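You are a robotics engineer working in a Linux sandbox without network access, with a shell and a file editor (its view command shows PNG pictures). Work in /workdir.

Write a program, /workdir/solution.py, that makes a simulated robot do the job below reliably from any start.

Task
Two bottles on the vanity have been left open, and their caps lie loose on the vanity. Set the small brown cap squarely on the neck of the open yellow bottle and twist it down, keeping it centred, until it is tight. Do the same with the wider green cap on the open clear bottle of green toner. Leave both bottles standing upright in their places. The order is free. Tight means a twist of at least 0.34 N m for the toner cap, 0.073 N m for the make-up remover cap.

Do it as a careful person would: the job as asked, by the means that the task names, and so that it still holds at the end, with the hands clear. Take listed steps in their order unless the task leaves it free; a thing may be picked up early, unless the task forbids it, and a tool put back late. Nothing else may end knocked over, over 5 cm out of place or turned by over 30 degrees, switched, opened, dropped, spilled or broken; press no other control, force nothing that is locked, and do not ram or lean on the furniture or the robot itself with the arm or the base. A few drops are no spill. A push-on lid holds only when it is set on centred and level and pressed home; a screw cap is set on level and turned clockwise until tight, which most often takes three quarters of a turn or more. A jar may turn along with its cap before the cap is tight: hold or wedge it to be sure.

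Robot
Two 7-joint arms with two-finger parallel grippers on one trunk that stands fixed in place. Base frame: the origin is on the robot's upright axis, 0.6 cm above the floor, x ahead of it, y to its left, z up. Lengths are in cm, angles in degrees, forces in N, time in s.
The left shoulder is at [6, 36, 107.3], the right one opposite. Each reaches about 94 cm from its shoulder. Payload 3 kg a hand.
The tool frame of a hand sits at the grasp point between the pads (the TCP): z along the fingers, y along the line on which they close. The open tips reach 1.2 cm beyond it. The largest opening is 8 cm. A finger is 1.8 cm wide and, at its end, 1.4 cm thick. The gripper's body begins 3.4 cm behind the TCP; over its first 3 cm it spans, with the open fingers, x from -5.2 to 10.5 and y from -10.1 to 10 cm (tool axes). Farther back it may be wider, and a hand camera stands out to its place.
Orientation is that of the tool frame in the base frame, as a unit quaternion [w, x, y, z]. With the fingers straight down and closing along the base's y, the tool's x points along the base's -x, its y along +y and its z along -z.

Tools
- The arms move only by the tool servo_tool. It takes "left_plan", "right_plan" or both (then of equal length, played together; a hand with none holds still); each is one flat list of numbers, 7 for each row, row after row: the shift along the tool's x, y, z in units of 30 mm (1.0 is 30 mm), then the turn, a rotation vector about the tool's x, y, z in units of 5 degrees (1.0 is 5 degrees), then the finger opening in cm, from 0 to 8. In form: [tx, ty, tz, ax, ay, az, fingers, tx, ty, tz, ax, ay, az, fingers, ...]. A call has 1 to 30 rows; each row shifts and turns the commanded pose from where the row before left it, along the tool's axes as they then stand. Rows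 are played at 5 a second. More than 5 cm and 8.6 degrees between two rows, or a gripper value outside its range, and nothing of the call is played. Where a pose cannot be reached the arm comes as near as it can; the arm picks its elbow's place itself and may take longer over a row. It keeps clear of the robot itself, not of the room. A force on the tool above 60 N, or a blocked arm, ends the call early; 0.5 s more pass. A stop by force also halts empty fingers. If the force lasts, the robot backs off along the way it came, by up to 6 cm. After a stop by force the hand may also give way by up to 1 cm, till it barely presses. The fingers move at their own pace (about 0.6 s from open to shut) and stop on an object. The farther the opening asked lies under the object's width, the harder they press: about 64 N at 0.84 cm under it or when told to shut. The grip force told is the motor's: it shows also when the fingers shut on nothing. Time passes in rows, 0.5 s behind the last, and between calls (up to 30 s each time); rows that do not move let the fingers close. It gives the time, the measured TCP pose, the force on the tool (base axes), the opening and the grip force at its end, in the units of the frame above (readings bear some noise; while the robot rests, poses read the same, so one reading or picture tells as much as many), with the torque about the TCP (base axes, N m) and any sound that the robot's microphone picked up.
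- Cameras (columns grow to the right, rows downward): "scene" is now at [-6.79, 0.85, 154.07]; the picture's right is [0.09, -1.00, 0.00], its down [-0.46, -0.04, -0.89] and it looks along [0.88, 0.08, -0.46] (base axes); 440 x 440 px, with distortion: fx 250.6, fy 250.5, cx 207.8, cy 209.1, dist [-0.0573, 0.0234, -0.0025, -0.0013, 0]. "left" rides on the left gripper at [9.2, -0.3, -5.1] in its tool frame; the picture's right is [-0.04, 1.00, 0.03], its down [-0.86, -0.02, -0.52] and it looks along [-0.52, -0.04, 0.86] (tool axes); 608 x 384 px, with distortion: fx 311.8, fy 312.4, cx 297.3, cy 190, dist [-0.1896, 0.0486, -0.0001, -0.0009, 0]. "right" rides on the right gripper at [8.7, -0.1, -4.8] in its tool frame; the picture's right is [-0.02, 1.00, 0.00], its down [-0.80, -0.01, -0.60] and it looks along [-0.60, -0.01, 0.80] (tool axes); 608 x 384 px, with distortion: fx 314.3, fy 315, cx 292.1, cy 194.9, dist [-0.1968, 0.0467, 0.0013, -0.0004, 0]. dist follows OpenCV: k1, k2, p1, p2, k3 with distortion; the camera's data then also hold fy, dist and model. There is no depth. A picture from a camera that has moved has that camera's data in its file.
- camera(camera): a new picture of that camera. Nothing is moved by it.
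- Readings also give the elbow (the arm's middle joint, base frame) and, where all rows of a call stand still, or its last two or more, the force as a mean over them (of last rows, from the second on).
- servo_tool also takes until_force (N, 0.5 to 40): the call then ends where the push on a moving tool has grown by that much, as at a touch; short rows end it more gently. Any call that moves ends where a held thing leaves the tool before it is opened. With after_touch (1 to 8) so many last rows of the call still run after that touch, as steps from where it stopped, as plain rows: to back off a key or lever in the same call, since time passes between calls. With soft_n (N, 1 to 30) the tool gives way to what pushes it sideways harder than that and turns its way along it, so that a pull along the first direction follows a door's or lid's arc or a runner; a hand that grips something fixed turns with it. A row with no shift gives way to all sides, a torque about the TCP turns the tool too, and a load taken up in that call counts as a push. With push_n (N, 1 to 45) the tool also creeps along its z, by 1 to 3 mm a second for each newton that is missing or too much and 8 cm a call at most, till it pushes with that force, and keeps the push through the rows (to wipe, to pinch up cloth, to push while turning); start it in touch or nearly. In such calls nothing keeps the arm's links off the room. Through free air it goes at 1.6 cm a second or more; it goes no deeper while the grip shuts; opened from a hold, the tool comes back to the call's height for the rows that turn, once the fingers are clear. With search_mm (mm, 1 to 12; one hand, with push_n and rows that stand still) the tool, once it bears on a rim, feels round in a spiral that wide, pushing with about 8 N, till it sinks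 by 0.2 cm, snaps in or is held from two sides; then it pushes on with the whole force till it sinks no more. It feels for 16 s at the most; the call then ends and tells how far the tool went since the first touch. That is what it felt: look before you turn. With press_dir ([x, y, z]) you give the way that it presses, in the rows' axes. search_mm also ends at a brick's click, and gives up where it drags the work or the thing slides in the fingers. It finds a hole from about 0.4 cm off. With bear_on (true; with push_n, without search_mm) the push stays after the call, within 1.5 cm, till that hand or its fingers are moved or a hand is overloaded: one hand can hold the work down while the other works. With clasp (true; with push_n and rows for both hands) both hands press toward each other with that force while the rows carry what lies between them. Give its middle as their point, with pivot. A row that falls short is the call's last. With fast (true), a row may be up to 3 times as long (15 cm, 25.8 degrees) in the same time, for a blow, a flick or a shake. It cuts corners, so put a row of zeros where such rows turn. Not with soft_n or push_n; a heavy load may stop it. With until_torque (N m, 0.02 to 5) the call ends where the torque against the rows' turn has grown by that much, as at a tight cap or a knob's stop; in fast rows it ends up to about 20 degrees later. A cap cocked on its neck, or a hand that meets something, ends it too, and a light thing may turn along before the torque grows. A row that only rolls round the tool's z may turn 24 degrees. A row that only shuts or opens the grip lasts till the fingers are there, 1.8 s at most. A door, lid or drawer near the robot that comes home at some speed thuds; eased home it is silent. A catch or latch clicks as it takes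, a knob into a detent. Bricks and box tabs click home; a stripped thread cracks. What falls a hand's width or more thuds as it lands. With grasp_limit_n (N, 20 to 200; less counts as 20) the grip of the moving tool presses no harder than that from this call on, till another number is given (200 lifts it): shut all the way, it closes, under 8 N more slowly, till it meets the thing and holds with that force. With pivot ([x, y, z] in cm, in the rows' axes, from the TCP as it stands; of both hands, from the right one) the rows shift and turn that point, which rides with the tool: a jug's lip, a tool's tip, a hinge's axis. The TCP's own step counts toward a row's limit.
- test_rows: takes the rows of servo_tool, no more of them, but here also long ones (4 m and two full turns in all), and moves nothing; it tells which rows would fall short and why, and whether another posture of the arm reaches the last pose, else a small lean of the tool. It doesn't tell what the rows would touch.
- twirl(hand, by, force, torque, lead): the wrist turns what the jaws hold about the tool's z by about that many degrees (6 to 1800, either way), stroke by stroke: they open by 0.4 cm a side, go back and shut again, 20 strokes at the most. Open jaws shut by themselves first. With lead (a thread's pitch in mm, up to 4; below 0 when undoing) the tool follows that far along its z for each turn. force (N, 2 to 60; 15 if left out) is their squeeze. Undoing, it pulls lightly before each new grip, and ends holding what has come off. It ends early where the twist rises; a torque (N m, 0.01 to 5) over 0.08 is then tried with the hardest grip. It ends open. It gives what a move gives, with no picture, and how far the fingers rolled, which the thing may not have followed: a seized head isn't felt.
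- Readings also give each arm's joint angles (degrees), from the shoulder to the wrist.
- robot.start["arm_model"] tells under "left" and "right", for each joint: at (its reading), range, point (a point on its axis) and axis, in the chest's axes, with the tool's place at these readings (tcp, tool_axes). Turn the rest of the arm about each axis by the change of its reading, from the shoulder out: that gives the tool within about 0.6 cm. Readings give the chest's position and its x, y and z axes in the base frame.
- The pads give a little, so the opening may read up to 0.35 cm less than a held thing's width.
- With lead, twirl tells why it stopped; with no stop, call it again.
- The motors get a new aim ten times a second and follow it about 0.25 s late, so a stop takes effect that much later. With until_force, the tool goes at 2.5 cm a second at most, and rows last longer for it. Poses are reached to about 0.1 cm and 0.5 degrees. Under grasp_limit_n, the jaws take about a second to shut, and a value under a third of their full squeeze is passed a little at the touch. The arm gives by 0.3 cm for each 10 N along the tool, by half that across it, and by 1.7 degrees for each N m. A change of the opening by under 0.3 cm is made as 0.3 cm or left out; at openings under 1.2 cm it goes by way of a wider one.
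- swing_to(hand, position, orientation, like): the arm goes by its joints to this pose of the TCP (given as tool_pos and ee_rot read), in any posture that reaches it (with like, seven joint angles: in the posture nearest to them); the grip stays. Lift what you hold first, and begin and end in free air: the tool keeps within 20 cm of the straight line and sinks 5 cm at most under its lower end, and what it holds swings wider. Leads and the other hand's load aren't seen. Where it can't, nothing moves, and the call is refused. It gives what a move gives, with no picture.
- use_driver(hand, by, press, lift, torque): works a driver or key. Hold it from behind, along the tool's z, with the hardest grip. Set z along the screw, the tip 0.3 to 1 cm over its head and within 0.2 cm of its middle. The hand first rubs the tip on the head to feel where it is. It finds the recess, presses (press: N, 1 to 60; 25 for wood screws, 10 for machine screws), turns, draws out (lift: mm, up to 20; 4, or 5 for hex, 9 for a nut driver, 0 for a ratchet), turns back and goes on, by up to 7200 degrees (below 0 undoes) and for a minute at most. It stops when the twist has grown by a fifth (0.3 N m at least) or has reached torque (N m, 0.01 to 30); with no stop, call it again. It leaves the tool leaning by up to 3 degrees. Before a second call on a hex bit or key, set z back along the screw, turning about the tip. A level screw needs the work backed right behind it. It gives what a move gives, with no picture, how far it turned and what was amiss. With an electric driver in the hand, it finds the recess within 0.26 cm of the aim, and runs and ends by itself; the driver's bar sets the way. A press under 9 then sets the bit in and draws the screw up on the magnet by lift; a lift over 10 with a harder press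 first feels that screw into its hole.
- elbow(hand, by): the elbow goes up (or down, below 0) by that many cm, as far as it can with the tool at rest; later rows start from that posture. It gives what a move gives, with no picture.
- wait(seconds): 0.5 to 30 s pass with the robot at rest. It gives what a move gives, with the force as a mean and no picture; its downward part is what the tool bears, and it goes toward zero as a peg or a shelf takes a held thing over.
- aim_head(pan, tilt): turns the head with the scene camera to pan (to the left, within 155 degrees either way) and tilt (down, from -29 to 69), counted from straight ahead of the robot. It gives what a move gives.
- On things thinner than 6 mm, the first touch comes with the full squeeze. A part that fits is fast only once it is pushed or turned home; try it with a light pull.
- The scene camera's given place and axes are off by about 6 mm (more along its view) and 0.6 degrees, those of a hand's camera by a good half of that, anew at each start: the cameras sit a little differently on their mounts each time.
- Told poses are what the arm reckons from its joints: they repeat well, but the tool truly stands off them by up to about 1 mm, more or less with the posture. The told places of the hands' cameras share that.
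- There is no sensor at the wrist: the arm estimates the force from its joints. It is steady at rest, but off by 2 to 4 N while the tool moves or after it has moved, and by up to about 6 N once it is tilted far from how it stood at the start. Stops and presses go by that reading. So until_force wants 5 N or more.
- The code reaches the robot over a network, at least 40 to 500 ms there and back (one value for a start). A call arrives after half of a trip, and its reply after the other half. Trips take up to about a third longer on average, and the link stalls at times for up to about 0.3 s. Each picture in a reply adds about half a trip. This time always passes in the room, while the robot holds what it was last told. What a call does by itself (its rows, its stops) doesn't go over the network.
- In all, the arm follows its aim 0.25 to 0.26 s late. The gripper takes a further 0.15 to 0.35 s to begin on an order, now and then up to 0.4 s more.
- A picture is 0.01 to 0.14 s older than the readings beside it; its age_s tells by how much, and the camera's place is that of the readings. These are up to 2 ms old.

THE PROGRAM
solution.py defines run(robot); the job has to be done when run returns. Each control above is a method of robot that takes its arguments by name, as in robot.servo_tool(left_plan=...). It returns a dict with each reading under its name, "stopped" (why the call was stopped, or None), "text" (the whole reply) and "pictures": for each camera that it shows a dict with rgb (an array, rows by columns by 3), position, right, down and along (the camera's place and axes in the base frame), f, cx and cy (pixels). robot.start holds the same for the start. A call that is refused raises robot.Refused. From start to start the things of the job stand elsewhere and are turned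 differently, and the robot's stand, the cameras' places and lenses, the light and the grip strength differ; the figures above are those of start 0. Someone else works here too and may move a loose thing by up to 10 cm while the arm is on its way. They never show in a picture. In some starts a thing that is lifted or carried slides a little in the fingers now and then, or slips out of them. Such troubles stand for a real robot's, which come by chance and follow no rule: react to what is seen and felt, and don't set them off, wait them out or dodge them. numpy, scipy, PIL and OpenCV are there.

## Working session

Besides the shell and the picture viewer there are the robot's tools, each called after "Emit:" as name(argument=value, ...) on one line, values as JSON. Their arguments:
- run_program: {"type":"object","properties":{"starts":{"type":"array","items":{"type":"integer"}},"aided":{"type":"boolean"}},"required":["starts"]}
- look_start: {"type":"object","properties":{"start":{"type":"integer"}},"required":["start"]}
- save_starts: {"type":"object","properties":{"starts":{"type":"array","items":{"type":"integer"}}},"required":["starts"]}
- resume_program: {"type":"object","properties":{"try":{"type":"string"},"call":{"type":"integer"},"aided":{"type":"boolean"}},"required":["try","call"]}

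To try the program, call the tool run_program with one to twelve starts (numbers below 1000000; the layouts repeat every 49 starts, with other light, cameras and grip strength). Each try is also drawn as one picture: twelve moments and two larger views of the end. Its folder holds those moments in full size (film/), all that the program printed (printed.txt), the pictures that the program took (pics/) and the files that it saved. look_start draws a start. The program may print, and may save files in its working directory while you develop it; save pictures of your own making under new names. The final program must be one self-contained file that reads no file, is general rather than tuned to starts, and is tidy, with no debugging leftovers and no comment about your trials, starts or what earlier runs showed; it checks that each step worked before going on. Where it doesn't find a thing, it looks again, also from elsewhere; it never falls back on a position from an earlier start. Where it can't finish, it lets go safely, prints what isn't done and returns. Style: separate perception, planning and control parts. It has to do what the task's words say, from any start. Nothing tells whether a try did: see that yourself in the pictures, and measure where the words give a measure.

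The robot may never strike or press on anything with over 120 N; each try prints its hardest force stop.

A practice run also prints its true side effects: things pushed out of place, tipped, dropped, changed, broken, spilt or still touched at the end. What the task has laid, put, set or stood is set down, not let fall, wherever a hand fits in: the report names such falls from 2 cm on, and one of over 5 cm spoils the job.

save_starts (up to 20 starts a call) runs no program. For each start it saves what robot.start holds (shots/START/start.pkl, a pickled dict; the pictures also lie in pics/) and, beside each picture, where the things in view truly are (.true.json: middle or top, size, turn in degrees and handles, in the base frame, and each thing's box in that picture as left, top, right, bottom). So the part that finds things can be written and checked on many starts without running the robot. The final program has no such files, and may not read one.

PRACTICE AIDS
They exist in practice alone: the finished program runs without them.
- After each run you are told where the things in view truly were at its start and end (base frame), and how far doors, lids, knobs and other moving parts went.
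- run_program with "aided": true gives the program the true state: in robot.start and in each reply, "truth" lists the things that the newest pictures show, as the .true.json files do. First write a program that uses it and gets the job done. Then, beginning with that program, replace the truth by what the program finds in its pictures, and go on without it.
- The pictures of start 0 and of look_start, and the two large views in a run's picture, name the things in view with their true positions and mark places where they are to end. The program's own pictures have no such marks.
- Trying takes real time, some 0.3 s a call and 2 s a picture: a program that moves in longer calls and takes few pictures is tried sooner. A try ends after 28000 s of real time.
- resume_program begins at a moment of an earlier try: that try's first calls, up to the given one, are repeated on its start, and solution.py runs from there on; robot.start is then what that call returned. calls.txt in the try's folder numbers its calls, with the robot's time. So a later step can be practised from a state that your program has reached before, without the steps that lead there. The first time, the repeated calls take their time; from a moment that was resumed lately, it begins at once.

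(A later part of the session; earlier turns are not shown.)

```bash
cd /workdir && cat src/a_head.py src/b_see.py
```

```text
"""Screws the loose caps onto the toner bottle and the make-up remover bottle.

The bottles stand too far back to be capped from above, so the left hand brings each one to
the bare strip of counter before the mat and holds it there, while the right hand sets the cap
on and twists it tight. The left hand then returns the bottle to its place.

Lengths are in cm, angles in degrees, forces in N; all poses are in the robot's base frame.
"""
from dataclasses import dataclass, field, replace
from itertools import product

import cv2
import numpy as np
from scipy.ndimage import binary_opening, map_coordinates
from scipy.spatial.transform import Rotation

UP = np.array([0.0, 0.0, 1.0])
MAT_HALF_WIDTH = 14.0
MAT_THICKNESS = 0.25


class Trouble(Exception):
    """A step did not work."""


class DeadEnd(Trouble):
    """A step did not work, and trying it again would not help."""


# ======================================================================================
# Geometry and the things of the job
# ======================================================================================

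def unit(v):
    return v / np.maximum(np.linalg.norm(v, axis=-1, keepdims=True), 1e-9)


def ramp(x, low, high):
    return np.clip((x - low) / (high - low), 0.0, 1.0)


def direction(heading):
    return np.array([np.cos(np.radians(heading)), np.sin(np.radians(heading)), 0.0])


def at_height(point, z):
    return np.array([point[0], point[1], z])


def flat_distance(a, b):
    return np.linalg.norm((a - b)[..., :2], axis=-1)


def attitude(heading, dip=90.0):
    """Tool axes with the fingers dipping below the level toward a heading, the camera below them."""
    turn = Rotation.from_euler("ZY", [heading, dip - 90.0], degrees=True)
    return turn.as_matrix() @ np.diag([-1.0, 1.0, -1.0])


def grid(low, high, step):
    """Points that fill a box, indexed along its three sides."""
    ticks = [np.linspace(a, b, int(round((b - a) / step)) + 1) for a, b in zip(low, high)]
    return np.stack(np.meshgrid(*ticks, indexing="ij"), axis=-1)


@dataclass(frozen=True)
class Part:
    """A convex, evenly coloured body of revolution, given as (height, radius) pairs."""
    colour: str
    profile: tuple
    blur: float = 1.0       # how uncertain its outline is, against that of an opaque part
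    speck: float = 0.0      # narrower patches of its colour are something else, like the mat's dots


@dataclass(frozen=True)
class Shape:
    name: str
    radius: float
    height: float
    parts: tuple            # the most conspicuous part comes first
    telltale: int           # the part whose outline identifies the shape ...
    proof: float            # ... and the share of that outline that has to be seen


YELLOW_BODY = Part("yellow", ((0.0, 2.03), (0.3, 2.17), (10.0, 2.17), (10.8, 2.14), (12.1, 1.9), (13.5, 1.18)))
YELLOW_NECK = Part("yellow", ((13.6, 0.82), (14.45, 0.82), (15.15, 0.66)))
YELLOW_MOUTH = Part("grey", ((15.2, 0.61),))
TONER_LIQUID = Part("green", ((0.25, 1.93), (5.7, 1.93)), blur=5.0)
TONER_RING = Part("green line", ((13.63, 1.95), (13.87, 1.98)))
TONER_RING_AND_CAP = Part("green line", ((13.63, 1.95), (17.0, 1.99), (17.2, 1.8)))
GREEN_SHELL = Part("green", ((0.0, 1.99), (2.8, 1.99), (3.0, 1.8)))
BROWN_SHELL = Part("brown", ((0.0, 1.23), (2.28, 1.23), (2.4, 1.12)), speck=0.7)

GREEN_CAP = Shape("green cap", 2.0, 3.0, (GREEN_SHELL,), 0, 0.72)
BROWN_CAP = Shape("brown cap", 1.25, 2.4, (BROWN_SHELL,), 0, 0.62)
REMOVER = Shape("yellow bottle", 2.2, 15.2, (YELLOW_BODY, YELLOW_NECK, YELLOW_MOUTH), 0, 0.5)
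TONER = Shape("toner bottle", 2.15, 16.8, (TONER_LIQUID, TONER_RING), 1, 0.4)
CAPPED_REMOVER = replace(REMOVER, height=16.4, parts=(YELLOW_BODY,))
CAPPED_TONER = replace(TONER, height=17.3, parts=(TONER_LIQUID, TONER_RING_AND_CAP))
SHAPES = (GREEN_CAP, REMOVER, TONER, BROWN_CAP)


@dataclass(frozen=True)
class Task:
    bottle: Shape
    cap: Shape
    capped: Shape
    waist: float            # height at which the bottle is gripped, just under its shoulder
    seat: float             # how far the cap sinks over the mouth before the thread bears it
    torque: float           # N m; well over what counts as tight, since the reading is coarse


TASKS = (Task(TONER, GREEN_CAP, CAPPED_TONER, waist=11.4, seat=2.3, torque=0.55),
         Task(REMOVER, BROWN_CAP, CAPPED_REMOVER, waist=10.0, seat=1.0, torque=0.25))


@dataclass(frozen=True)
class Thing:
    """A shape in the room: the middle of its underside, and the level part of its axis."""
    shape: Shape
    foot: np.ndarray
    lean: np.ndarray = field(default_factory=lambda: np.zeros(2))

    @property
    def axes(self):
        return Rotation.from_rotvec([-self.lean[1], self.lean[0], 0.0]).as_matrix()

    @property
    def tilt(self):
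        return np.degrees(np.linalg.norm(self.lean))

    def point(self, height):
        return self.foot + self.axes[:, 2] * height


@dataclass(frozen=True)
class Bench:
    """The vanity's frame: from the middle of the mat's front edge inward, to the left and up."""
    origin: np.ndarray
    yaw: float

    @property
    def axes(self):
        return np.array([direction(self.yaw), direction(self.yaw + 90), UP])

    def to_base(self, points):
        return self.origin + np.asarray(points, float) @ self.axes

    def from_base(self, points):
        return (points - self.origin) @ self.axes.T

    def surface(self, points):
        """The points of the counter or the mat that lie under the given ones."""
        local = self.from_base(points)
        local[..., 2] = MAT_THICKNESS * ((local[..., 0] > 0) & (abs(local[..., 1]) < MAT_HALF_WIDTH))
        return self.to_base(local)

    def levelled(self, things):
        """The same frame at the height that things standing on it show."""
        rises = [thing.foot[2] - self.surface(thing.foot)[2] for thing in things]
        return replace(self, origin=self.origin + np.median(rises or [0.0]) * UP)


def as_balls(points, radius):
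    """Obstacles are kept as balls: rows of centre and radius."""
    return np.column_stack([points, np.full(len(points), radius)])


def thing_balls(things):
    balls = [np.zeros((0, 4))]
    for thing in things:
        r = thing.shape.radius
        heights = np.linspace(0.4 * r, thing.shape.height - 0.6 * r, 12)
        balls.append(as_balls(thing.point(heights[:, None]), r))
    return np.concatenate(balls)


# ======================================================================================
# Perception
# ======================================================================================

def colour_cast(rgb):
    """Log red/green and blue/green of the commonest bright colour, which in this room is white."""
    pixels = cv2.blur(rgb, (3, 3))[::3, ::3].reshape(-1, 3) + 1.0
    pixels = pixels[pixels.max(axis=1) < 250]
    pixels = pixels[pixels.sum(axis=1) >= np.median(pixels.sum(axis=1))]
    chroma = np.log(pixels[:, [0, 2]] / pixels[:, [1]])
    counts, edges, _ = np.histogram2d(*chroma.T, 100, [[-0.5, 0.5]] * 2)
    peak = np.unravel_index(cv2.GaussianBlur(counts, (0, 0), 1.5).argmax(), counts.shape)
    return edges[list(peak)] + 0.005


def sample(image, pixels):
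    return map_coordinates(image, [pixels[..., 1], pixels[..., 0]], order=1, mode="nearest")


class View:
    """One white-balanced picture with its camera model."""

    def __init__(self, camera, picture, cast):
        self.camera = camera
        self.position = np.array(picture["position"], float)
        axes = np.array([picture["right"], picture["down"], picture["along"]], float)
        left, _, right = np.linalg.svd(axes)
        self.axes = left @ right
        self.focal = np.array([picture["f"], picture.get("fy", picture["f"])])
        self.centre = np.array([picture["cx"], picture["cy"]])
        self.distortion = np.array(picture.get("dist", np.zeros(5)), float)
        rgb = (picture["rgb"] + 1.0) / np.exp([cast[0], 0.0, cast[1]])
        self.rgb = (rgb / np.percentile(rgb[..., 1], 75)).astype(np.float32)
        self.masks = {}

    def project(self, points, mount):
        """Pixels of points; mount corrects the camera's place and turn, in its own axes."""
        local = (points - self.position) @ self.axes.T
        local = local + mount[:3] + np.cross(mount[3:], local)
        depth = np.maximum(local[..., 2], 1e-3)
        x, y = np.clip(local[..., 0] / depth, -3, 3), np.clip(local[..., 1] / depth, -3, 3)
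        k1, k2, p1, p2, k3 = self.distortion
        r2 = x * x + y * y
        radial = 1 + r2 * (k1 + r2 * (k2 + r2 * k3))
        column = x * radial + 2 * p1 * x * y + p2 * (r2 + 2 * x * x)
        row = y * radial + p1 * (r2 + 2 * y * y) + 2 * p2 * x * y
        return np.stack([column, row], axis=-1) * self.focal + self.centre

    def shows(self, pixels):
        size = np.array(self.rgb.shape[1::-1])
        return np.all((pixels > 3) & (pixels < size - 4), axis=-1)

    def mask(self, colour):
        """How much each pixel looks like the named colour, from 0 to 1."""
        if colour not in self.masks:
            rgb = cv2.GaussianBlur(self.rgb, (0, 0), 2.5 if colour == "tan" else 0.9)
            level = rgb[..., 1]
            red, blue = np.log(rgb[..., 0] / level), np.log(rgb[..., 2] / level)
            if colour == "green":
                mask = ramp(-red, 0.06, 0.18) * ramp(-blue, -0.04, 0.03)
            elif colour == "green line":
                darker = cv2.morphologyEx(level, cv2.MORPH_BLACKHAT, np.ones((7, 7)))
                mask = np.maximum(self.mask("green"), ramp(darker, 0.04, 0.2) * ramp(-red, 0.0, 0.05))
            elif colour == "yellow":
                mask = ramp(-blue, 0.33, 0.6) * ramp(abs(red - 0.12), 0.3, 0.2)
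            elif colour == "grey":
                mask = ramp(-blue, 0.5, 0.2)
            elif colour == "brown":
                mask = ramp(level, 0.58, 0.44) * ramp(red - blue, 0.1, 0.22) * ramp(red, 0.55, 0.42)
                mask *= ramp(red, 0.0, 0.06)
            elif colour == "tan":
                mask = ramp(red - blue, 0.08, 0.17) * ramp(red - blue, 0.6, 0.45)
            else:
                mask = ramp(np.hypot(red, blue), 0.12, 0.07) * ramp(level, 0.5, 0.65)
            self.masks[colour] = mask
        return self.masks[colour]

    def solid_mask(self, colour, speck):
        """The colour's mask without specks narrower than so many pixels."""
        size = 2 * int(min(speck, 40) / 2) + 1
        if (colour, size) not in self.masks:
            disc = cv2.getStructuringElement(cv2.MORPH_ELLIPSE, (size, size))
            self.masks[colour, size] = cv2.morphologyEx(self.mask(colour), cv2.MORPH_OPEN, disc)
        return self.masks[colour, size]


def surface_points(part):
    angles = np.linspace(0, 2 * np.pi, 72, endpoint=False)
    return np.array([(r * np.cos(a), r * np.sin(a), h) for h, r in part.profile for a in angles])


def outline(points, pixels, count=64):
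    """Evenly spaced points on the silhouette of a convex body, and its outward normals there."""
    loop = cv2.convexHull(pixels.astype(np.float32), returnPoints=False)[:, 0]
    loop = np.append(loop, loop[0])
    sides = np.diff(pixels[loop], axis=0)
    along = np.append(0, np.cumsum(np.linalg.norm(sides, axis=1)))
    marks = (np.arange(count) + 0.5) / count * along[-1]
    tangents = unit(sides[np.maximum(np.searchsorted(along, marks) - 1, 0)])
    rim = np.stack([np.interp(marks, along, points[loop, i]) for i in range(3)], axis=1)
    return rim, tangents[:, ::-1] * [1, -1]


def nearest_edges(view, mask, pixels, normals, reach):
    """Where the masked colour ends along each normal, and whether it does so within reach pixels."""
    step, side = 0.5, 3
    offsets = np.arange(-reach - side * step, reach + (side + 0.5) * step, step)
    tangents = normals[:, ::-1] * [1, -1]
    probes = (pixels[:, None, None] + normals[:, None, None] * offsets[:, None, None]
              + tangents[:, None, None] * np.array([-1.0, 0.0, 1.0])[:, None])
    rgb = np.stack([sample(view.rgb[..., i], probes).mean(axis=2) for i in range(3)], axis=-1)
    inside = sample(mask, probes).mean(axis=2)
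    slope = np.linalg.norm(np.gradient(cv2.GaussianBlur(rgb, (5, 1), 1.0), axis=1), axis=-1)
    drop = np.maximum(inside[:, :-2 * side] - inside[:, 2 * side:], 0)
    score = slope[:, side:-side] * np.sqrt(drop) * (1 - 0.4 * (offsets[side:-side] / reach) ** 2)
    rows, best = np.arange(len(pixels))[:, None], score.argmax(axis=1)[:, None]
    window = best + side + np.arange(-2, 3)
    weights = slope[rows, window] ** 4 + 1e-12
    shift = (weights * offsets[window]).sum(axis=1) / weights.sum(axis=1)
    return pixels + normals * shift[:, None], drop[rows, best][:, 0] > 0.2


class Vision:
    """Finds things by colour and fits their outlines over several views.

    The fits also refine how the hand cameras sit on their mounts and how large the things are.
    """
    CAMERAS = ("left", "right")
    NAMES = tuple(shape.name for shape in SHAPES)

    def __init__(self):
        mount = [0.25, 0.25, 0.35] + [np.radians(0.35)] * 3
        spread = np.array(mount * len(self.CAMERAS) + [0.02, 0.02] * len(self.NAMES))
        self.state = np.zeros(len(spread))
        self.information = np.diag(spread ** -2.0)
        self.casts = {camera: [] for camera in self.CAMERAS}

    def view(self, camera, picture):
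        self.casts[camera].append(colour_cast(picture["rgb"]))
        return View(camera, picture, np.median(self.casts[camera], axis=0))

    def project(self, view, points):
        return view.project(points, self.state[self._mount_slots(view)])

    def top(self, thing):
        """The middle of a cap's top, or of a bottle's mouth."""
        return thing.point(thing.shape.height * (1 + self.state[self._size_slots(thing.shape)[1]]))

    def find(self, shape, views, feet, witnesses):
        """Searches a grid of feet for the shape, which so many views must show. Else None."""
        spread = (1.0, 1.0, 0.1 + np.ptp(feet[0, 0, :, 2]))
        best, best_support = None, shape.proof
        for candidate in self._candidates(shape, feet.reshape(-1, 3), views):
            (thing,), (support,) = self._fit([candidate], views, spread)
            if np.sort(support)[-witnesses:].mean() > best_support:
                best, best_support = thing, np.sort(support)[-witnesses:].mean()
        return best

    def measure(self, guess, views, spread, lean=0.0, learn=True):
        """The exact pose of a thing expected at guess, or None if no view shows it there.

        spread and lean tell how far its foot and its axis may be off.
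        """
        _, (support,) = self._fit([guess], views, spread, lean)
        if support.max() < 0.65 * guess.shape.proof:
            return None
        witnesses = [view for view, share in zip(views, support) if share > 0.5 * guess.shape.proof]
        return self._fit([guess], witnesses, spread, lean, learn)[0][0]

    def calibrate(self, things, views):
        """Fits things that have been found, and the camera's mount, all at once."""
        return self._fit(things, views, (1.0, 1.0, 1.0), learn=True)[0]

    def find_bench(self, views):
        """The vanity's frame; its height comes from the first thing that is found on it. Else None."""
        space = grid([46, -30, 78], [96, 30, 94], 1.0)
        for shape in (GREEN_CAP, REMOVER):
            thing = self.find(shape, views, space, witnesses=2)
            bench = thing and self.find_mat(views, at_height(space.mean(axis=(0, 1, 2)), thing.foot[2]))
            if bench:
                return bench
        return None

    def find_mat(self, views, centre):
        """The front edge of the tan mat, on the level of centre and within 30 cm of it. Else None."""
        patch = grid([-3, -17, 0], [8, 17, 0], 0.5)[:, :, 0]
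        on_mat = (patch[..., 0] > 0) & (abs(patch[..., 1]) < MAT_HALF_WIDTH)
        pattern = np.where(on_mat, 1 / on_mat.sum(), -1 / (~on_mat).sum()).astype(np.float32)
        area = grid([-30, -45, 0], [20, 45, 0], 0.5)[:, :, 0]
        best, best_score = None, 0.55
        for yaw in range(-20, 21):
            frame = Bench(centre, yaw)
            tan = self._cover("tan", frame.to_base(area), views).mean(axis=0).filled(0)
            scores = cv2.matchTemplate(tan.astype(np.float32), pattern, cv2.TM_CCORR)
            if scores.max() > best_score:
                corner = area[np.unravel_index(scores.argmax(), scores.shape)]
                best, best_score = Bench(frame.to_base(corner - patch[0, 0]), yaw), scores.max()
        return best

    def find_clutter(self, views, bench, things):
        """Points of the mat and the front strip on which something other than the things lies."""
        area = grid([-7, -32, 0.6], [22, 20, 0.6], 0.25)[:, :, 0]
        points = bench.to_base(area)
        red, green, blue = np.ma.log(self._colours(points, views, things))
        on_mat = (area[..., 0] > 1.2) & (abs(area[..., 1]) < MAT_HALF_WIDTH - 1.5)
        covered = np.zeros_like(on_mat)
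        for ground, tolerance in ((on_mat, 1.0), (area[..., 0] < -1.5, 2.0)):
            warmer, brighter = (value - np.ma.median(value[ground]) for value in (red - blue, green))
            oddness = np.maximum(warmer / 0.14, -warmer / 0.08 + np.maximum(-brighter, 0) / 0.3)
            covered |= ground & (oddness.filled(0) > tolerance)
        covered = binary_opening(covered, np.ones((2, 2)))
        return bench.surface(points[::2, ::2][covered[::2, ::2]])

    def held_cap(self, cap, view):
        """Where a cap that is expected between the fingers really is, by its rim. None if no rim shows."""
        facing = np.degrees(np.arctan2(*(view.position - cap.foot)[1::-1]))
        arc = cap.foot + cap.shape.radius * np.array([direction(facing + a) for a in np.linspace(-30, 30, 19)])
        heights = np.arange(1.3, -2.7, -0.025)
        pixels = self.project(view, arc + heights[:, None, None] * UP)
        levels = np.log(sample(view.rgb.mean(axis=2), pixels).mean(axis=1))
        steps = levels[6:] - levels[:-6]
        if steps.max() < 0.12:
            return None
        first = np.argmax(steps >= 0.12)
        drop = -heights[3 + first + steps[first:first + 8].argmax()]
        cap = Thing(cap.shape, cap.foot - drop * UP)
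        slid = self.measure(cap, [view], (0.7, 0.7, 0.7), learn=False) if drop > 0.7 else None
        return slid or cap

    def _mount_slots(self, view):
        return 6 * self.CAMERAS.index(view.camera) + np.arange(6)

    def _size_slots(self, shape):
        return 6 * len(self.CAMERAS) + 2 * self.NAMES.index(shape.name) + np.arange(2)

    def _cover(self, colour, points, views):
        """A colour's mask at the points, view by view; masked where a view doesn't show them."""
        pixels = [self.project(view, points) for view in views]
        return np.ma.array([sample(view.mask(colour), at) for view, at in zip(views, pixels)],
                           mask=[~view.shows(at) for view, at in zip(views, pixels)])

    def _colours(self, points, views, things):
        """Red, green and blue at the points: the median of the views in which no thing hides them."""
        colours = []
        for view in views:
            pixels, rgb = self.project(view, points), cv2.GaussianBlur(view.rgb, (0, 0), 1.2)
            rays, hidden = unit(points - view.position), ~view.shows(pixels)
            for ball in thing_balls(things):
                hidden |= np.linalg.norm(np.cross(rays, ball[:3] - view.position), axis=-1) < ball[3] + 0.8
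            colours.append(np.ma.array([sample(rgb[..., i], pixels) for i in range(3)], mask=[hidden] * 3))
        return np.ma.median(np.ma.stack(colours), axis=0)

    def _candidates(self, shape, feet, views, count=5):
        """The distinct feet at which the views best show the shape's colour, and none around it."""
        part, r = shape.parts[0], shape.radius
        low, high = part.profile[0][0], part.profile[-1][0]
        levels = low + (high - low) * np.array([0.12, 0.5, 0.88])
        inside = [(side * 0.5 * r, 0, h) for h in levels for side in (-1, 1)]
        outside = [(side * (r + 0.8), 0, h) for h in levels[::2] for side in (-1, 1)]
        outside += [(0, r + 0.6, low - 0.6), (0, -r - 0.6, high + 0.6)]
        total, seen = np.zeros(len(feet)), np.zeros(len(feet))
        for view in views:
            toward = unit((view.position - feet) * [1, 1, 0])
            frames = np.stack([np.cross(toward, UP), toward, np.broadcast_to(UP, feet.shape)], axis=1)
            pixels = self.project(view, feet[:, None] + np.array(inside + outside) @ frames)
            within, around = np.split(sample(view.mask(part.colour), pixels), [len(inside)], axis=1)
            shown = view.shows(pixels[:, :len(inside)]).mean(axis=1) > 0.6
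            total += shown * (within.mean(axis=1) - around.mean(axis=1))
            seen += shown
        scores = total / (seen + 0.5)
        for _ in range(count):
            if scores.max() < 0.15:
                return
            foot = feet[scores.argmax()]
            scores[np.linalg.norm(feet - foot, axis=1) < 2 * r] = 0
            yield Thing(shape, foot)

    @staticmethod
    def _pixels(view, shape, points, values):
        mount, (wider, taller), foot, lean = np.split(values, [6, 8, 11])
        scaled = points * [1 + wider, 1 + wider, 1 + taller]
        return view.project(foot + scaled @ Thing(shape, foot, lean).axes.T, mount)

    def _match(self, view, shape, part, values, reach):
        """Compares a part's outline with the edges within reach (cm) of it.

        Returns the weighted Jacobian, the weighted misses and the share of the outline that fits.
        """
        points = surface_points(part)
        pixels = self._pixels(view, shape, points, values)
        if view.shows(pixels).mean() < 0.2:
            return np.zeros((0, len(values))), np.zeros(0), 0.0
        scale = view.focal[0] / np.linalg.norm(values[8:11] + points.mean(axis=0) - view.position)
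        span = max(2.5, round(reach * scale))
        rim, normals = outline(points, pixels)
        pixels = self._pixels(view, shape, rim, values)
        edges, found = nearest_edges(view, view.solid_mask(part.colour, part.speck * scale), pixels, normals, span)
        found &= view.shows(pixels)
        misses = ((edges - pixels) * normals).sum(axis=1)
        jacobian = np.stack([((self._pixels(view, shape, rim, values + nudge) - pixels) * normals).sum(axis=1)
                             for nudge in 1e-5 * np.eye(len(values))], axis=1) / 1e-5
        weights = found / np.sqrt(1 + (4 * misses / span) ** 2) / part.blur / (0.7 + 0.04 * scale)
        fitting = found & (abs(misses) < 0.5 + 0.06 * scale)
        return jacobian * weights[:, None], misses * weights, fitting.mean()

    def _fit(self, things, views, spread, lean=0.0, learn=False):
        """Moves the things till their outlines match the views, by robust least squares.

        Returns them and, for each thing and view, the share of its outline that the view confirms.
        """
        shared = len(self.state)
        prior = np.concatenate([self.state] + [np.append(thing.foot, thing.lean) for thing in things])
        values = prior.copy()
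        freedom = np.tile([*spread] + [np.radians(lean) + 1e-4] * 2, len(things))
        stiffness = np.diag(np.append(np.zeros(shared), freedom ** -2.0))
        stiffness[:shared, :shared] = self.information
        support = np.zeros((len(things), len(views)))
        for reach in (1.1, 0.8, 0.5, 0.3, 0.2, 0.12, 0.12):
            normal, gradient = stiffness.copy(), stiffness @ (prior - values)
            for (i, thing), (j, view) in product(enumerate(things), enumerate(views)):
                slots = np.concatenate([self._mount_slots(view), self._size_slots(thing.shape),
                                        shared + 5 * i + np.arange(5)])
                for k, part in enumerate(thing.shape.parts):
                    jacobian, misses, share = self._match(view, thing.shape, part, values[slots], reach)
                    normal[np.ix_(slots, slots)] += jacobian.T @ jacobian
                    gradient[slots] += jacobian.T @ misses
                    if k == thing.shape.telltale:
                        support[i, j] = share
            values += np.linalg.solve(normal, gradient)
        if learn:
            self.state = values[:shared]
            self.information = np.linalg.inv(np.linalg.inv(normal)[:shared, :shared])
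        poses = values[shared:].reshape(-1, 5)
        return [Thing(t.shape, pose[:3], pose[3:]) for t, pose in zip(things, poses)], support
```

```bash
cd /workdir && cat src/c_plan.py
```

```text
# ======================================================================================
# Planning
# ======================================================================================

RIGHT_SHOULDER = np.array([6.0, -36.0, 107.3])
RIGHT_REACH = 74.5          # from the shoulder to a point 21 cm behind the TCP
STRIP = -3.6                # where things are stood on the bare strip before the mat, in the bench's frame
LIFT = 0.5                  # a bottle is carried low, so that it can't fall far ...
CLIMB = 0.03                # ... on a slightly rising way, so that it isn't dragged if it has slid down
OVER_CLUTTER = 2.6          # a lift that clears the things that lie flat
OVER_CAPS = 3.5             # a lift that clears everything but the bottles
OVER_BOTTLES = 25.0         # height over the counter at which the right hand clears all
LEFT_OVER_BOTTLES = 30.0    # the same for the left hand, whose camera hangs under it
STAND_OFF = 7.0             # from here the left hand looks at a bottle and goes straight in
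BOTTLE_OPENING = 5.5
GRIP_HEIGHT = 1.45          # of the TCP over a cap's rim, so that the tips just clear the counter
TWIST_HEADING = 145.0       # strokes from here keep the right fingers beside the left hand
STROKE = 60.0
PITCH = 0.4                 # by which a cap sinks in a full turn
CATCH_TURN = 150.0          # by then a cap should have caught its thread ...
MOST_TURN = 900.0           # ... and by then be tight

# Where the right hand looks from: (position, heading, dip), first in the base frame, then the bench's.
FIRST_LOOKS = (((55, 0, 122), 0, 90), ((60, -14, 122), 60, 90), ((50, 6, 121), -20, 80),
               ((48, -12, 124), 20, 80), ((58, -25, 124), 45, 80))
SURVEY_LOOKS = (((-5, 6, 28), -20, 90), ((-10, -11, 28), 40, 65), ((6, -11, 28), 100, 85))
SEARCH_LOOKS = (((-1, -6, 27), 60, 90), ((0, -2, 27), 0, 90), *SURVEY_LOOKS,
                ((0, -18, 27), 20, 90), ((2, -2, 27), 140, 90), ((-3, 8, 27), 50, 80))
RIGHT_REST = ((-6, -36, 30), 70, 70)


@dataclass(frozen=True)
class Pose:
    position: np.ndarray
    axes: np.ndarray

    def shifted(self, offset):
        return Pose(self.position + offset, self.axes)

    def at_height(self, z):
        return Pose(at_height(self.position, z), self.axes)

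    def backed_off(self, distance):
        """Level, against the way that the fingers point."""
        return self.shifted(-distance * unit(self.axes[:, 2] * [1, 1, 0]))

    def turn_to(self, other):
        """The rotation vector that leads to another pose, in this one's axes."""
        return Rotation.from_matrix(self.axes.T @ other.axes).as_rotvec(degrees=True)

    def toward(self, other, share):
        turn = Rotation.from_rotvec(share * self.turn_to(other), degrees=True).as_matrix()
        return Pose(self.position + share * (other.position - self.position), self.axes @ turn)


LEFT_REST = Pose(np.array([55.0, 34.0, 118.0]), attitude(-65, 10))
LEFT_POSTURE = [0, 0, 0, 130, 110, 70, -130]    # leaves the wrist room for all grips from the side


def cap_opening(shape):
    return 2 * shape.radius + 1.4


def twist_grip(task, mouth, turned):
    """The grip on a cap that has been turned so far down its thread."""
    depth = task.seat + PITCH * min(turned, 270) / 360
    return Pose(mouth + (task.cap.height - 0.6 - depth) * UP, attitude(TWIST_HEADING))


def hand_boxes(opening):
    """Low and high corners of boxes round the tips, fingers, body, camera and wrist, in tool axes."""
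    tip, knuckle = opening / 2 + 1.4, opening / 2 + 3.0
    return np.array([[[-0.9, -tip, -1.2], [0.9, tip, 1.2]],
                     [[-1.2, -knuckle, -3.4], [1.2, knuckle, -1.2]],
                     [[-3.2, -10.1, -11.0], [3.2, 10.1, -3.4]],
                     [[-5.2, -2.3, -9.0], [12.0, 2.3, -3.4]],
                     [[-6.0, -6.0, -26.0], [6.0, 6.0, -11.0]]])


def hand_balls(pose):
    local = np.concatenate([grid(low, high, 2.0).reshape(-1, 3) for low, high in hand_boxes(BOTTLE_OPENING)])
    return as_balls(pose.position + local @ pose.axes.T, 0.5)


def clearance(poses, opening, balls):
    """The least distance between the balls and a hand at any of the poses."""
    low, high = hand_boxes(opening).transpose(1, 0, 2)
    local = np.array([(balls[:, :3] - pose.position) @ pose.axes for pose in poses])[:, :, None]
    distances = np.linalg.norm(local - np.clip(local, low, high), axis=-1).min(axis=2)
    return (distances - balls[:, 3]).min(initial=np.inf)


def way_up(pose):
    return [pose.shifted(rise * UP) for rise in (0, 1.5, 3, 6, 10, 14, 18)]


def way_in(grip):
    return [grip.backed_off(back) for back in np.linspace(0, STAND_OFF, 8)]


def track(corners):
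    return np.concatenate([np.linspace(a, b, 30) for a, b in zip(corners, corners[1:])])


def right_reaches(pose):
    return np.linalg.norm(pose.position - 21.0 * pose.axes[:, 2] - RIGHT_SHOULDER) < RIGHT_REACH


class World:
    """What is known of the vanity and the things on it, and the plans that follow from that."""

    def __init__(self, camera_reach):
        self.bench = None
        self.camera_reach = camera_reach    # how far the left camera stands out from the fingers
        self.things = {}                    # by name: the bottles, and the caps while they lie loose
        self.clutter = np.zeros((0, 3))     # points of the counter that something else lies on

    def note(self, thing):
        self.things[thing.shape.name] = thing
        return thing

    def forget(self, shape):
        self.things.pop(shape.name, None)

    def others(self, *shapes):
        return [thing for name, thing in self.things.items() if name not in [shape.name for shape in shapes]]

    def loose_caps(self):
        return self.others(*(task.bottle for task in TASKS))

    def obstacles(self, shape, left_pose):
        """What the right hand has to keep clear of when it handles a cap."""
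        return np.concatenate([thing_balls(self.others(shape)), hand_balls(left_pose)])

    def height(self, above_counter):
        return self.bench.origin[2] + above_counter

    def pose(self, place, heading, dip):
        return Pose(self.bench.to_base(place), attitude(heading, dip))

    def counter_grid(self):
        return self.bench.surface(self.bench.to_base(grid([-9, -35, 0], [28, 30, 0], 0.5)))

    def bare(self, spots, radius):
        return flat_distance(self.clutter[:, None], np.atleast_2d(spots)).min(initial=np.inf) > radius

    # ---- bottles

    def bottle_grip(self, task, foot, swerve=0.0):
        """The left hand's grip from the side, dipped just enough for its camera to clear the counter.

        At the back of the mat it comes more from the front, to keep a finger off what stands behind.
        """
        heading = np.interp(self.bench.from_base(foot)[0], [11, 16], [-65, -55]) + swerve
        dips = np.radians(np.arange(10, 40, 0.5))
        drops = self.camera_reach * np.cos(dips) - 6.6 * np.sin(dips)
        dip = np.degrees(dips[np.argmax(drops < task.waist - 0.8)])
        return Pose(foot + task.waist * UP, attitude(np.clip(heading, -90, -50), dip))

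    def swerve(self, task, foot, things):
        """By how much the left hand's heading has to avoid the things. None if no heading does."""
        balls = thing_balls(things)
        return next((swerve for swerve in (0, -12, 10, -25)
                     if clearance(way_in(self.bottle_grip(task, foot, swerve)), BOTTLE_OPENING, balls) > 0.3), None)

    def free_spots(self, lefts, things, room):
        """The bare spots along the strip that have so much room, or else the roomiest one."""
        def merit(spot):
            return self.bare(spot, 2.8), min([room] + [flat_distance(thing.foot, spot) for thing in things])

        spots = [self.bench.to_base([STRIP, left, 0]) for left in lefts]
        return [spot for spot in spots if merit(spot) == max(map(merit, spots))]

    def work_spot(self, task):
        """Where a bottle is capped: within the right hand's reach and, if possible, clear of the caps."""
        lefts = [left for left in range(11, -16, -1)
                 if flat_distance(self.bench.to_base([STRIP, left, 0]), RIGHT_SHOULDER) < RIGHT_REACH - 2]
        bottles = self.others(task.bottle, *(cap.shape for cap in self.loose_caps()))
        spots = self.free_spots(lefts or [-15], bottles, room=13.0)
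        foot = self.things[task.bottle.name].foot
        spots.sort(key=lambda spot: min(flat_distance(spot, foot), 1.0))
        return next((spot for spot in spots if not any(self.hinders(cap, task, spot) for cap in self.loose_caps())),
                    spots[0])

    def parking_spot(self, task):
        """A spot at the right end of the strip, out of the way of the work on the other bottle."""
        return self.free_spots(range(-21, -29, -1), self.others(task.bottle), room=12.5)[0]

    def hurdle(self, shape, corners):
        """The lift with which a bottle, and the camera that trails it, clear what is on their way."""
        feet = track(corners)
        swept = np.concatenate([feet, feet - 6.5 * direction(-65)])
        lifts = [thing.shape.height + 1.2 for thing in self.others(shape)
                 if flat_distance(swept, thing.foot).min() < thing.shape.radius + 3.0]
        return max(lifts + [LIFT if self.bare(feet, shape.radius + 0.5) else OVER_CLUTTER])

    def route(self, bottle, goal):
        """The places that a bottle's foot passes: sideways on the strip, in or out along the clearest lane."""
        ends = self.bench.from_base(np.array([bottle.foot, goal])).tolist()
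        front, back = sorted(ends)
        ways = [self.bench.to_base([front, [front[0], lane, 0], [max(back[0] - 2, front[0]), lane, 0], back])
                for lane in back[1] + np.array([0, 1, 2, 3, 4, 6, -2, -4, -6])]
        way = min(ways, key=lambda way: (self.hurdle(bottle.shape, way), not self.bare(track(way[1:3]), 5.0)))
        if self.hurdle(bottle.shape, way) > bottle.shape.height / 2:
            raise Trouble(f"the other bottle is in the way of the {bottle.shape.name}")
        way = way if ends[0] == front else way[::-1]
        places, z = [], bottle.foot[2] + LIFT
        for a, b in zip(way, way[1:]):
            onto_mat = self.bench.from_base(a)[0] < 0 < self.bench.from_base(b)[0]
            z = max(z + onto_mat * (MAT_THICKNESS + 0.2), self.height(self.hurdle(bottle.shape, [a, b])))
            places += [at_height(a, z), at_height(b, z + CLIMB * flat_distance(a, b))]
            z = places[-1][2]
        return [a for a, b in zip(places, places[1:]) if np.linalg.norm(b - a) > 0.3] + places[-1:]

    def off_edge(self, foot):
        """The shift toward the strip that keeps a bottle from standing half on the mat."""
        inward = self.bench.from_base(foot)[0]
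        return (STRIP - inward) * (STRIP < inward < 1.5) * self.bench.axes[0]

    # ---- caps

    def cap_grip(self, cap, balls, dips=(90,), margin=0.5):
        """A grip from above that clears the balls and, if it can, the clutter too. Else None."""
        opening, clutter = cap_opening(cap.shape), as_balls(self.clutter + 0.7 * UP, 0.3)
        best, best_merit = None, -np.inf
        for dip, heading in product(dips, range(-20, 151, 10)):
            tips = cap.foot + grid(*hand_boxes(opening)[0], 1.8).reshape(-1, 3) @ attitude(heading).T
            step = self.bench.surface(tips)[:, 2].max() - self.bench.surface(cap.foot)[2]
            grip = Pose(cap.foot + (GRIP_HEIGHT + step) * UP, attitude(heading, dip))
            if not right_reaches(grip):
                continue
            room = clearance(way_up(grip), opening, balls)
            merit = (min(room, 3.0) + 2 * min(clearance([grip], opening, clutter), 1.0)
                     - step - 0.003 * abs(heading - 90) - 0.3 * (90 - dip))
            if room > margin and merit > best_merit:
                best, best_merit = grip, merit
        return best

    def hinders(self, cap, task, spot):
        """Whether a cap is in the way of a bottle held at the spot or, if it is its own, can't be fetched then."""
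        bottle, grip = Thing(task.bottle, spot), self.bottle_grip(task, spot)
        if flat_distance(cap.foot, spot) < cap.shape.radius + 3.5 or self.swerve(task, spot, [cap]) != 0:
            return True
        balls = np.concatenate([thing_balls([bottle] + self.others(task.bottle, cap.shape)), hand_balls(grip)])
        return cap.shape is task.cap and not self.cap_grip(cap, balls, margin=0.9)

    def cap_place(self, cap, task, spot, balls):
        """Where a cap can stand on the strip, nearby, without hindering, and the right hand's pose there."""
        feet = self.free_spots(range(-26, 9), self.others(cap.shape), room=5.5)
        for foot in sorted(feet, key=lambda foot: flat_distance(foot, cap.foot)):
            placed = Thing(cap.shape, foot)
            if flat_distance(foot, spot) > 10.5 and not self.hinders(placed, task, spot):
                release = self.cap_grip(placed, balls)
                if release:
                    return placed, release
        raise DeadEnd(f"there is no free place for the {cap.shape.name}")

    def hop(self, shape, start, goal, balls):
        """The least lift with which the right hand gets a cap from one pose to another."""
        way = [start.toward(goal, share) for share in np.linspace(0, 1, 15)]
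        things = self.others(shape)
        flat = all(self.bare(pose.position, shape.radius + 2)
                   and all(flat_distance(pose.position, thing.foot) > 5 for thing in things) for pose in way)
        lift = 1.0 if flat else OVER_CAPS
        room = clearance([pose.shifted(lift * UP) for pose in way], 2 * shape.radius, balls)
        return lift if room > 0.4 else OVER_BOTTLES
```

```bash
cd /workdir && sed -n 1,330p src/d_ctl.py
```

```text
# ======================================================================================
# Control
# ======================================================================================

ATTEMPTS = 4
CAP_SQUEEZE = 25
BOTTLE_SQUEEZE = 50


class Hand:
    """One arm with its gripper and camera."""

    def __init__(self, robot, side, vision):
        self.robot, self.side, self.vision = robot, side, vision
        self.reading = robot.start
        self.opening = 8.0

    @property
    def pose(self):
        w, x, y, z = self.reading[f"{self.side}_ee_rot"]
        return Pose(np.array(self.reading[f"{self.side}_tool_pos"]), Rotation.from_quat([x, y, z, w]).as_matrix())

    @property
    def gap(self):
        return self.reading[f"{self.side}_finger_gap"]

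    def holds(self, shape):
        return self.opening == 0 and -0.45 < self.gap - 2 * shape.radius < 0.25

    def pause(self):
        self.reading = self.robot.wait(seconds=0.5)

    def look(self):
        self.pause()
        return self.vision.view(self.side, self.robot.camera(camera=self.side)["pictures"][self.side])

    def play(self, rows, **options):
        """Plays rows of shift and turn, in the tool's axes. Returns why it stopped early, or None."""
        plan = np.column_stack([np.array(rows) / [3, 3, 3, 5, 5, 5], np.full(len(rows), self.opening)])
        for chunk in np.array_split(plan, -(-len(plan) // 30)):
            self.reading = self.robot.servo_tool(**{f"{self.side}_plan": chunk.ravel().tolist()}, **options)
            if self.reading["stopped"]:
                break
        return self.reading["stopped"]

    def move(self, goal, step=2.5, **options):
        """Goes straight toward a pose, step cm a row. Returns why it stopped early, or None."""
        now = self.pose
        shift, turn = goal.position - now.position, now.turn_to(goal)
        count = int(max(np.linalg.norm(shift) / step, np.linalg.norm(turn) / 7.0)) + 1
        rows = [np.append(shift @ now.toward(goal, i / count).axes, turn) / count for i in range(count)]
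        return self.play(rows, **options)

    def go(self, goal, step=2.5, within=1.5):
        """A move that has to arrive."""
        stopped = self.move(goal, step)
        if stopped or np.linalg.norm(self.pose.position - goal.position) > within:
            raise Trouble(f"the {self.side} hand did not arrive ({stopped or 'out of reach'})")

    def settle(self, goal, within=0.05):
        """Goes to a pose and trims what is left of the error."""
        for _ in range(ATTEMPTS):
            self.go(goal, step=0.7)
            self.pause()
            if flat_distance(self.pose.position, goal.position) < within:
                break

    def rise(self, z):
        if self.pose.position[2] < z - 0.5:
            self.go(self.pose.at_height(z), step=1.5, within=4.0)

    def travel(self, goal, z, within=5.0):
        """Goes up to the height z, across and down to the goal."""
        self.rise(z)
        self.go(goal.at_height(max(z, goal.position[2])), within=within)
        if goal.position[2] < z:
            self.go(goal, step=1.5)

    def swing(self, goal, like):
        x, y, z, w = Rotation.from_matrix(goal.axes).as_quat().tolist()
        self.reading = self.robot.swing_to(hand=self.side, position=goal.position.tolist(),
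                                           orientation=[w, x, y, z], like=like)

    def touch_down(self, expected):
        """Lowers what the hand holds till it bears on something, about expected cm further down.

        A touch that comes early is tried again, since the force reading wanders in motion.
        """
        floor = self.pose.shifted(-expected * UP)
        for _ in range(ATTEMPTS):
            before = self.pose.position[2]
            stopped = self.move(floor.shifted(-1.0 * UP), step=0.14, until_force=6)
            height = self.pose.position[2]
            if not stopped or height < floor.position[2] + 0.4 or before - height < 0.2:
                break

    def press(self, force, **options):
        return self.play(np.zeros((5, 6)), push_n=force, **options)

    def open(self, opening):
        self.opening = opening
        self.play(np.zeros((1, 6)))

    def close(self, force):
        self.opening = 0
        self.play(np.zeros((1, 6)), grasp_limit_n=force)

    def twirl(self, by, torque):
        """One stroke along a thread; it ends open. Returns how far it turned and whether the twist stopped it."""
        self.reading = self.robot.twirl(hand=self.side, by=by, force=20, torque=torque, lead=10 * PITCH)
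        self.opening = self.gap
        stopped = self.reading["stopped"]
        if stopped and "twist" not in stopped:
            raise Trouble(f"the twisting was cut short ({stopped})")
        return abs(self.reading["fingers rolled"]), bool(stopped)


class Job:
    """The sequence of the work. Only one hand moves at a time."""

    def __init__(self, robot):
        self.setbacks = (Trouble, robot.Refused)
        self.vision = Vision()
        self.left, self.right = Hand(robot, "left", self.vision), Hand(robot, "right", self.vision)
        lens = (robot.start["pictures"]["left"]["position"] - self.left.pose.position) @ self.left.pose.axes
        self.world = World(camera_reach=lens[0] + 2.2)
        self.homes = {}             # by name: where each bottle was first taken from
        self.tight = set()          # names of the bottles whose caps are tight
        self.swerve = 0.0           # by which the left hand's heading avoids other things
        self.cap_origin = None      # where the cap in the right hand stood, and the hand's pose there

    # ---- the whole job

    def run(self):
        if self.attempt(self.survey):
            tasks = [task for task in TASKS if task.bottle.name in self.world.things]
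            tasks.sort(key=lambda task: self.world.bench.from_base(self.locate(task.bottle).foot)[0])
            for task in tasks:
                self.attempt(self.close_bottle, task, times=ATTEMPTS + 1)
                self.attempt(self.put_cap_down, task)
                if task is not tasks[-1]:
                    self.attempt(self.park, task, times=2)
            for task in reversed(tasks):
                self.attempt(self.return_home, task, times=2)
            self.attempt(self.clear_hands, times=2)
        self.report()

    def attempt(self, step, *arguments, times=1):
        for _ in range(times):
            try:
                step(*arguments)
                return True
            except self.setbacks as setback:
                print(f"{step.__name__.replace('_', ' ')}: {setback}")
                if isinstance(setback, DeadEnd):
                    break
        return False

    def report(self):
        undone = []
        for task in TASKS:
            name = task.bottle.name
            bottle = self.world.things.get(name)
            if name not in self.tight:
                undone.append(f"the {task.cap.name} is not tight on the {name}")
            if not bottle:
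                undone.append(f"the {name} is not seen standing")
            elif name in self.homes and flat_distance(bottle.foot, self.homes[name]) > 1.5:
                undone.append(f"the {name} is not back in its place")
        print("Not done: " + "; ".join(undone) if undone else "Both caps are tight and both bottles are back.")

    # ---- looking

    def look_from(self, place, heading, dip):
        self.right.travel(self.world.pose(place, heading, dip), self.world.height(OVER_BOTTLES), within=10.0)
        return self.right.look()

    def survey(self):
        """Finds the counter's height, the mat, the bottles and the caps."""
        self.left.go(Pose(np.array([45.0, 35.0, 122.0]), attitude(0)))
        self.left.swing(LEFT_REST, LEFT_POSTURE)
        views = []
        for position, heading, dip in FIRST_LOOKS:
            self.right.go(Pose(np.array(position, float), attitude(heading, dip)), within=10.0)
            views.append(self.right.look())
            self.world.bench = self.vision.find_bench(views) if len(views) >= 3 else None
            if self.world.bench:
                break
        else:
            raise DeadEnd("the vanity with its mat was not found")
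        views += [self.look_from(*look) for look in SURVEY_LOOKS]
        found = [self.vision.find(shape, views, self.world.counter_grid(), witnesses=3) for shape in SHAPES]
        for thing in self.vision.calibrate([thing for thing in found if thing], views):
            self.world.note(thing)
        levelled = self.world.bench.levelled(self.world.others())
        self.world.bench = self.vision.find_mat(views, levelled.origin) or levelled
        for shape in SHAPES:
            self.attempt(self.locate, shape)
        self.world.clutter = self.vision.find_clutter(views, self.world.bench, self.world.others())

    def locate(self, shape):
        """A thing as last seen. A lost one is looked for all round, in the end with the left hand away."""
        if shape.name in self.world.things:
            return self.world.things[shape.name]
        for _ in range(2):
            views = []
            for look in SEARCH_LOOKS:
                views.append(self.look_from(*look))
                thing = len(views) > 1 and self.vision.find(shape, views[-4:], self.world.counter_grid(), witnesses=2)
                if thing:
                    return self.world.note(thing)
            self.clear_hands()
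        raise DeadEnd(f"the {shape.name} was not found")

    def find_anew(self, shape):
        self.world.forget(shape)
        self.clear_hands()
        self.locate(shape)

    # ---- the left hand and the bottles

    def bottle_grip(self, task, foot):
        return self.world.bottle_grip(task, foot, self.swerve)

    def sees_bottle(self, task):
        """Measures the bottle before the left hand. It counts as lost if it isn't standing there."""
        bottle = self.locate(task.bottle)
        seen = self.vision.measure(bottle, [self.left.look(), self.right.look()], (0.3, 0.3, 0.1))
        if seen:
            self.world.note(seen)
        else:
            self.left.go(self.left.pose.backed_off(3.0), step=1.0)
            self.find_anew(bottle.shape)
        return bool(seen)

    def take_bottle(self, task):
        """Grips a bottle where it stands, unless it is held already."""
        for _ in range(ATTEMPTS + 1):
            foot = self.locate(task.bottle).foot
            if self.left.holds(task.bottle) and flat_distance(self.left.pose.position, foot) < 1.5:
                self.homes.setdefault(task.bottle.name, foot)
                return
            self.release_bottle()
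            if not self.faces_bottle(task) or not self.sees_bottle(task):
                continue
            self.left.go(self.bottle_grip(task, self.locate(task.bottle).foot).backed_off(4.0), step=1.0)
            if not self.sees_bottle(task):
                continue
            grip = self.bottle_grip(task, self.locate(task.bottle).foot)
            if self.left.move(grip, step=0.5, until_force=9):
                self.left.go(grip.backed_off(STAND_OFF), step=1.0)
                continue
            self.left.settle(grip, within=0.1)
            self.left.close(BOTTLE_SQUEEZE)
        raise Trouble(f"the {task.bottle.name} could not be gripped")

    def faces_bottle(self, task):
        """Brings the left hand before the bottle. It counts as lost if the hand comes down on something."""
        bottle = self.locate(task.bottle)
        self.rest_right_hand()
        self.swerve = self.world.swerve(task, bottle.foot, self.world.others(task.bottle))
        if self.swerve is None:
            raise DeadEnd(f"there is no room to grip the {task.bottle.name}")
        self.left.opening = BOTTLE_OPENING
        stand = self.bottle_grip(task, bottle.foot).backed_off(STAND_OFF).shifted(0.3 * UP)
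        if flat_distance(self.left.pose.position, stand.position) > 3:
            high = self.world.height(LEFT_OVER_BOTTLES)
            self.left.travel(stand.at_height(high), high)
            if self.left.move(stand, step=1.0, until_force=15):
                self.find_anew(bottle.shape)
                return False
        return True

    def release_bottle(self):
        if self.left.opening == 0:
            self.rest_right_hand()
            self.left.open(BOTTLE_OPENING)
            self.left.go(self.left.pose.backed_off(STAND_OFF).shifted(0.3 * UP), step=0.8)

    def bring(self, task, goal):
        """Stands a bottle at the goal, taking a fresh grip whenever it has slid in the fingers."""
        for _ in range(3 * ATTEMPTS):
            if flat_distance(self.locate(task.bottle).foot, goal) < 1.0:
                return
            self.rest_right_hand()
            self.take_bottle(task)
            try:
                self.carry(task, goal)
            finally:
                self.set_down(task)
            self.sees_bottle(task)
        raise DeadEnd(f"the {task.bottle.name} could not be brought to its spot")

    def carry(self, task, goal):
        """Carries the held bottle toward the goal, for as long as it sits firmly and meets nothing."""
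        gap = self.left.gap
        for foot in self.world.route(self.locate(task.bottle), goal):
            if self.left.move(self.bottle_grip(task, foot), step=0.5, until_force=7) or self.left.gap < gap - 0.12:
                self.left.move(self.left.pose.shifted(self.world.off_edge(self.left.pose.position)), step=0.5)
                return

    def set_down(self, task):
        foot = self.world.bench.surface(self.left.pose.position)
        self.left.touch_down(self.left.pose.position[2] - foot[2] - task.waist)
        self.world.note(Thing(self.locate(task.bottle).shape, foot))
        self.release_bottle()

    def park(self, task):
        self.bring(task, self.world.parking_spot(task))

    def return_home(self, task):
        if task.bottle.name in self.homes:
            self.bring(task, self.homes[task.bottle.name])

    def clear_hands(self):
        self.rest_right_hand()
        self.release_bottle()
        self.left.travel(LEFT_REST, self.world.height(LEFT_OVER_BOTTLES))

    # ---- the right hand and the caps

    def close_bottle(self, task):
        self.put_cap_down(task)
        self.locate(task.cap)
        self.locate(task.bottle)
        spot = self.world.work_spot(task)
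        for cap in self.world.loose_caps():
            if self.world.hinders(cap, task, spot):
                self.shift_cap(cap, task, spot)
        self.bring(task, spot)
```

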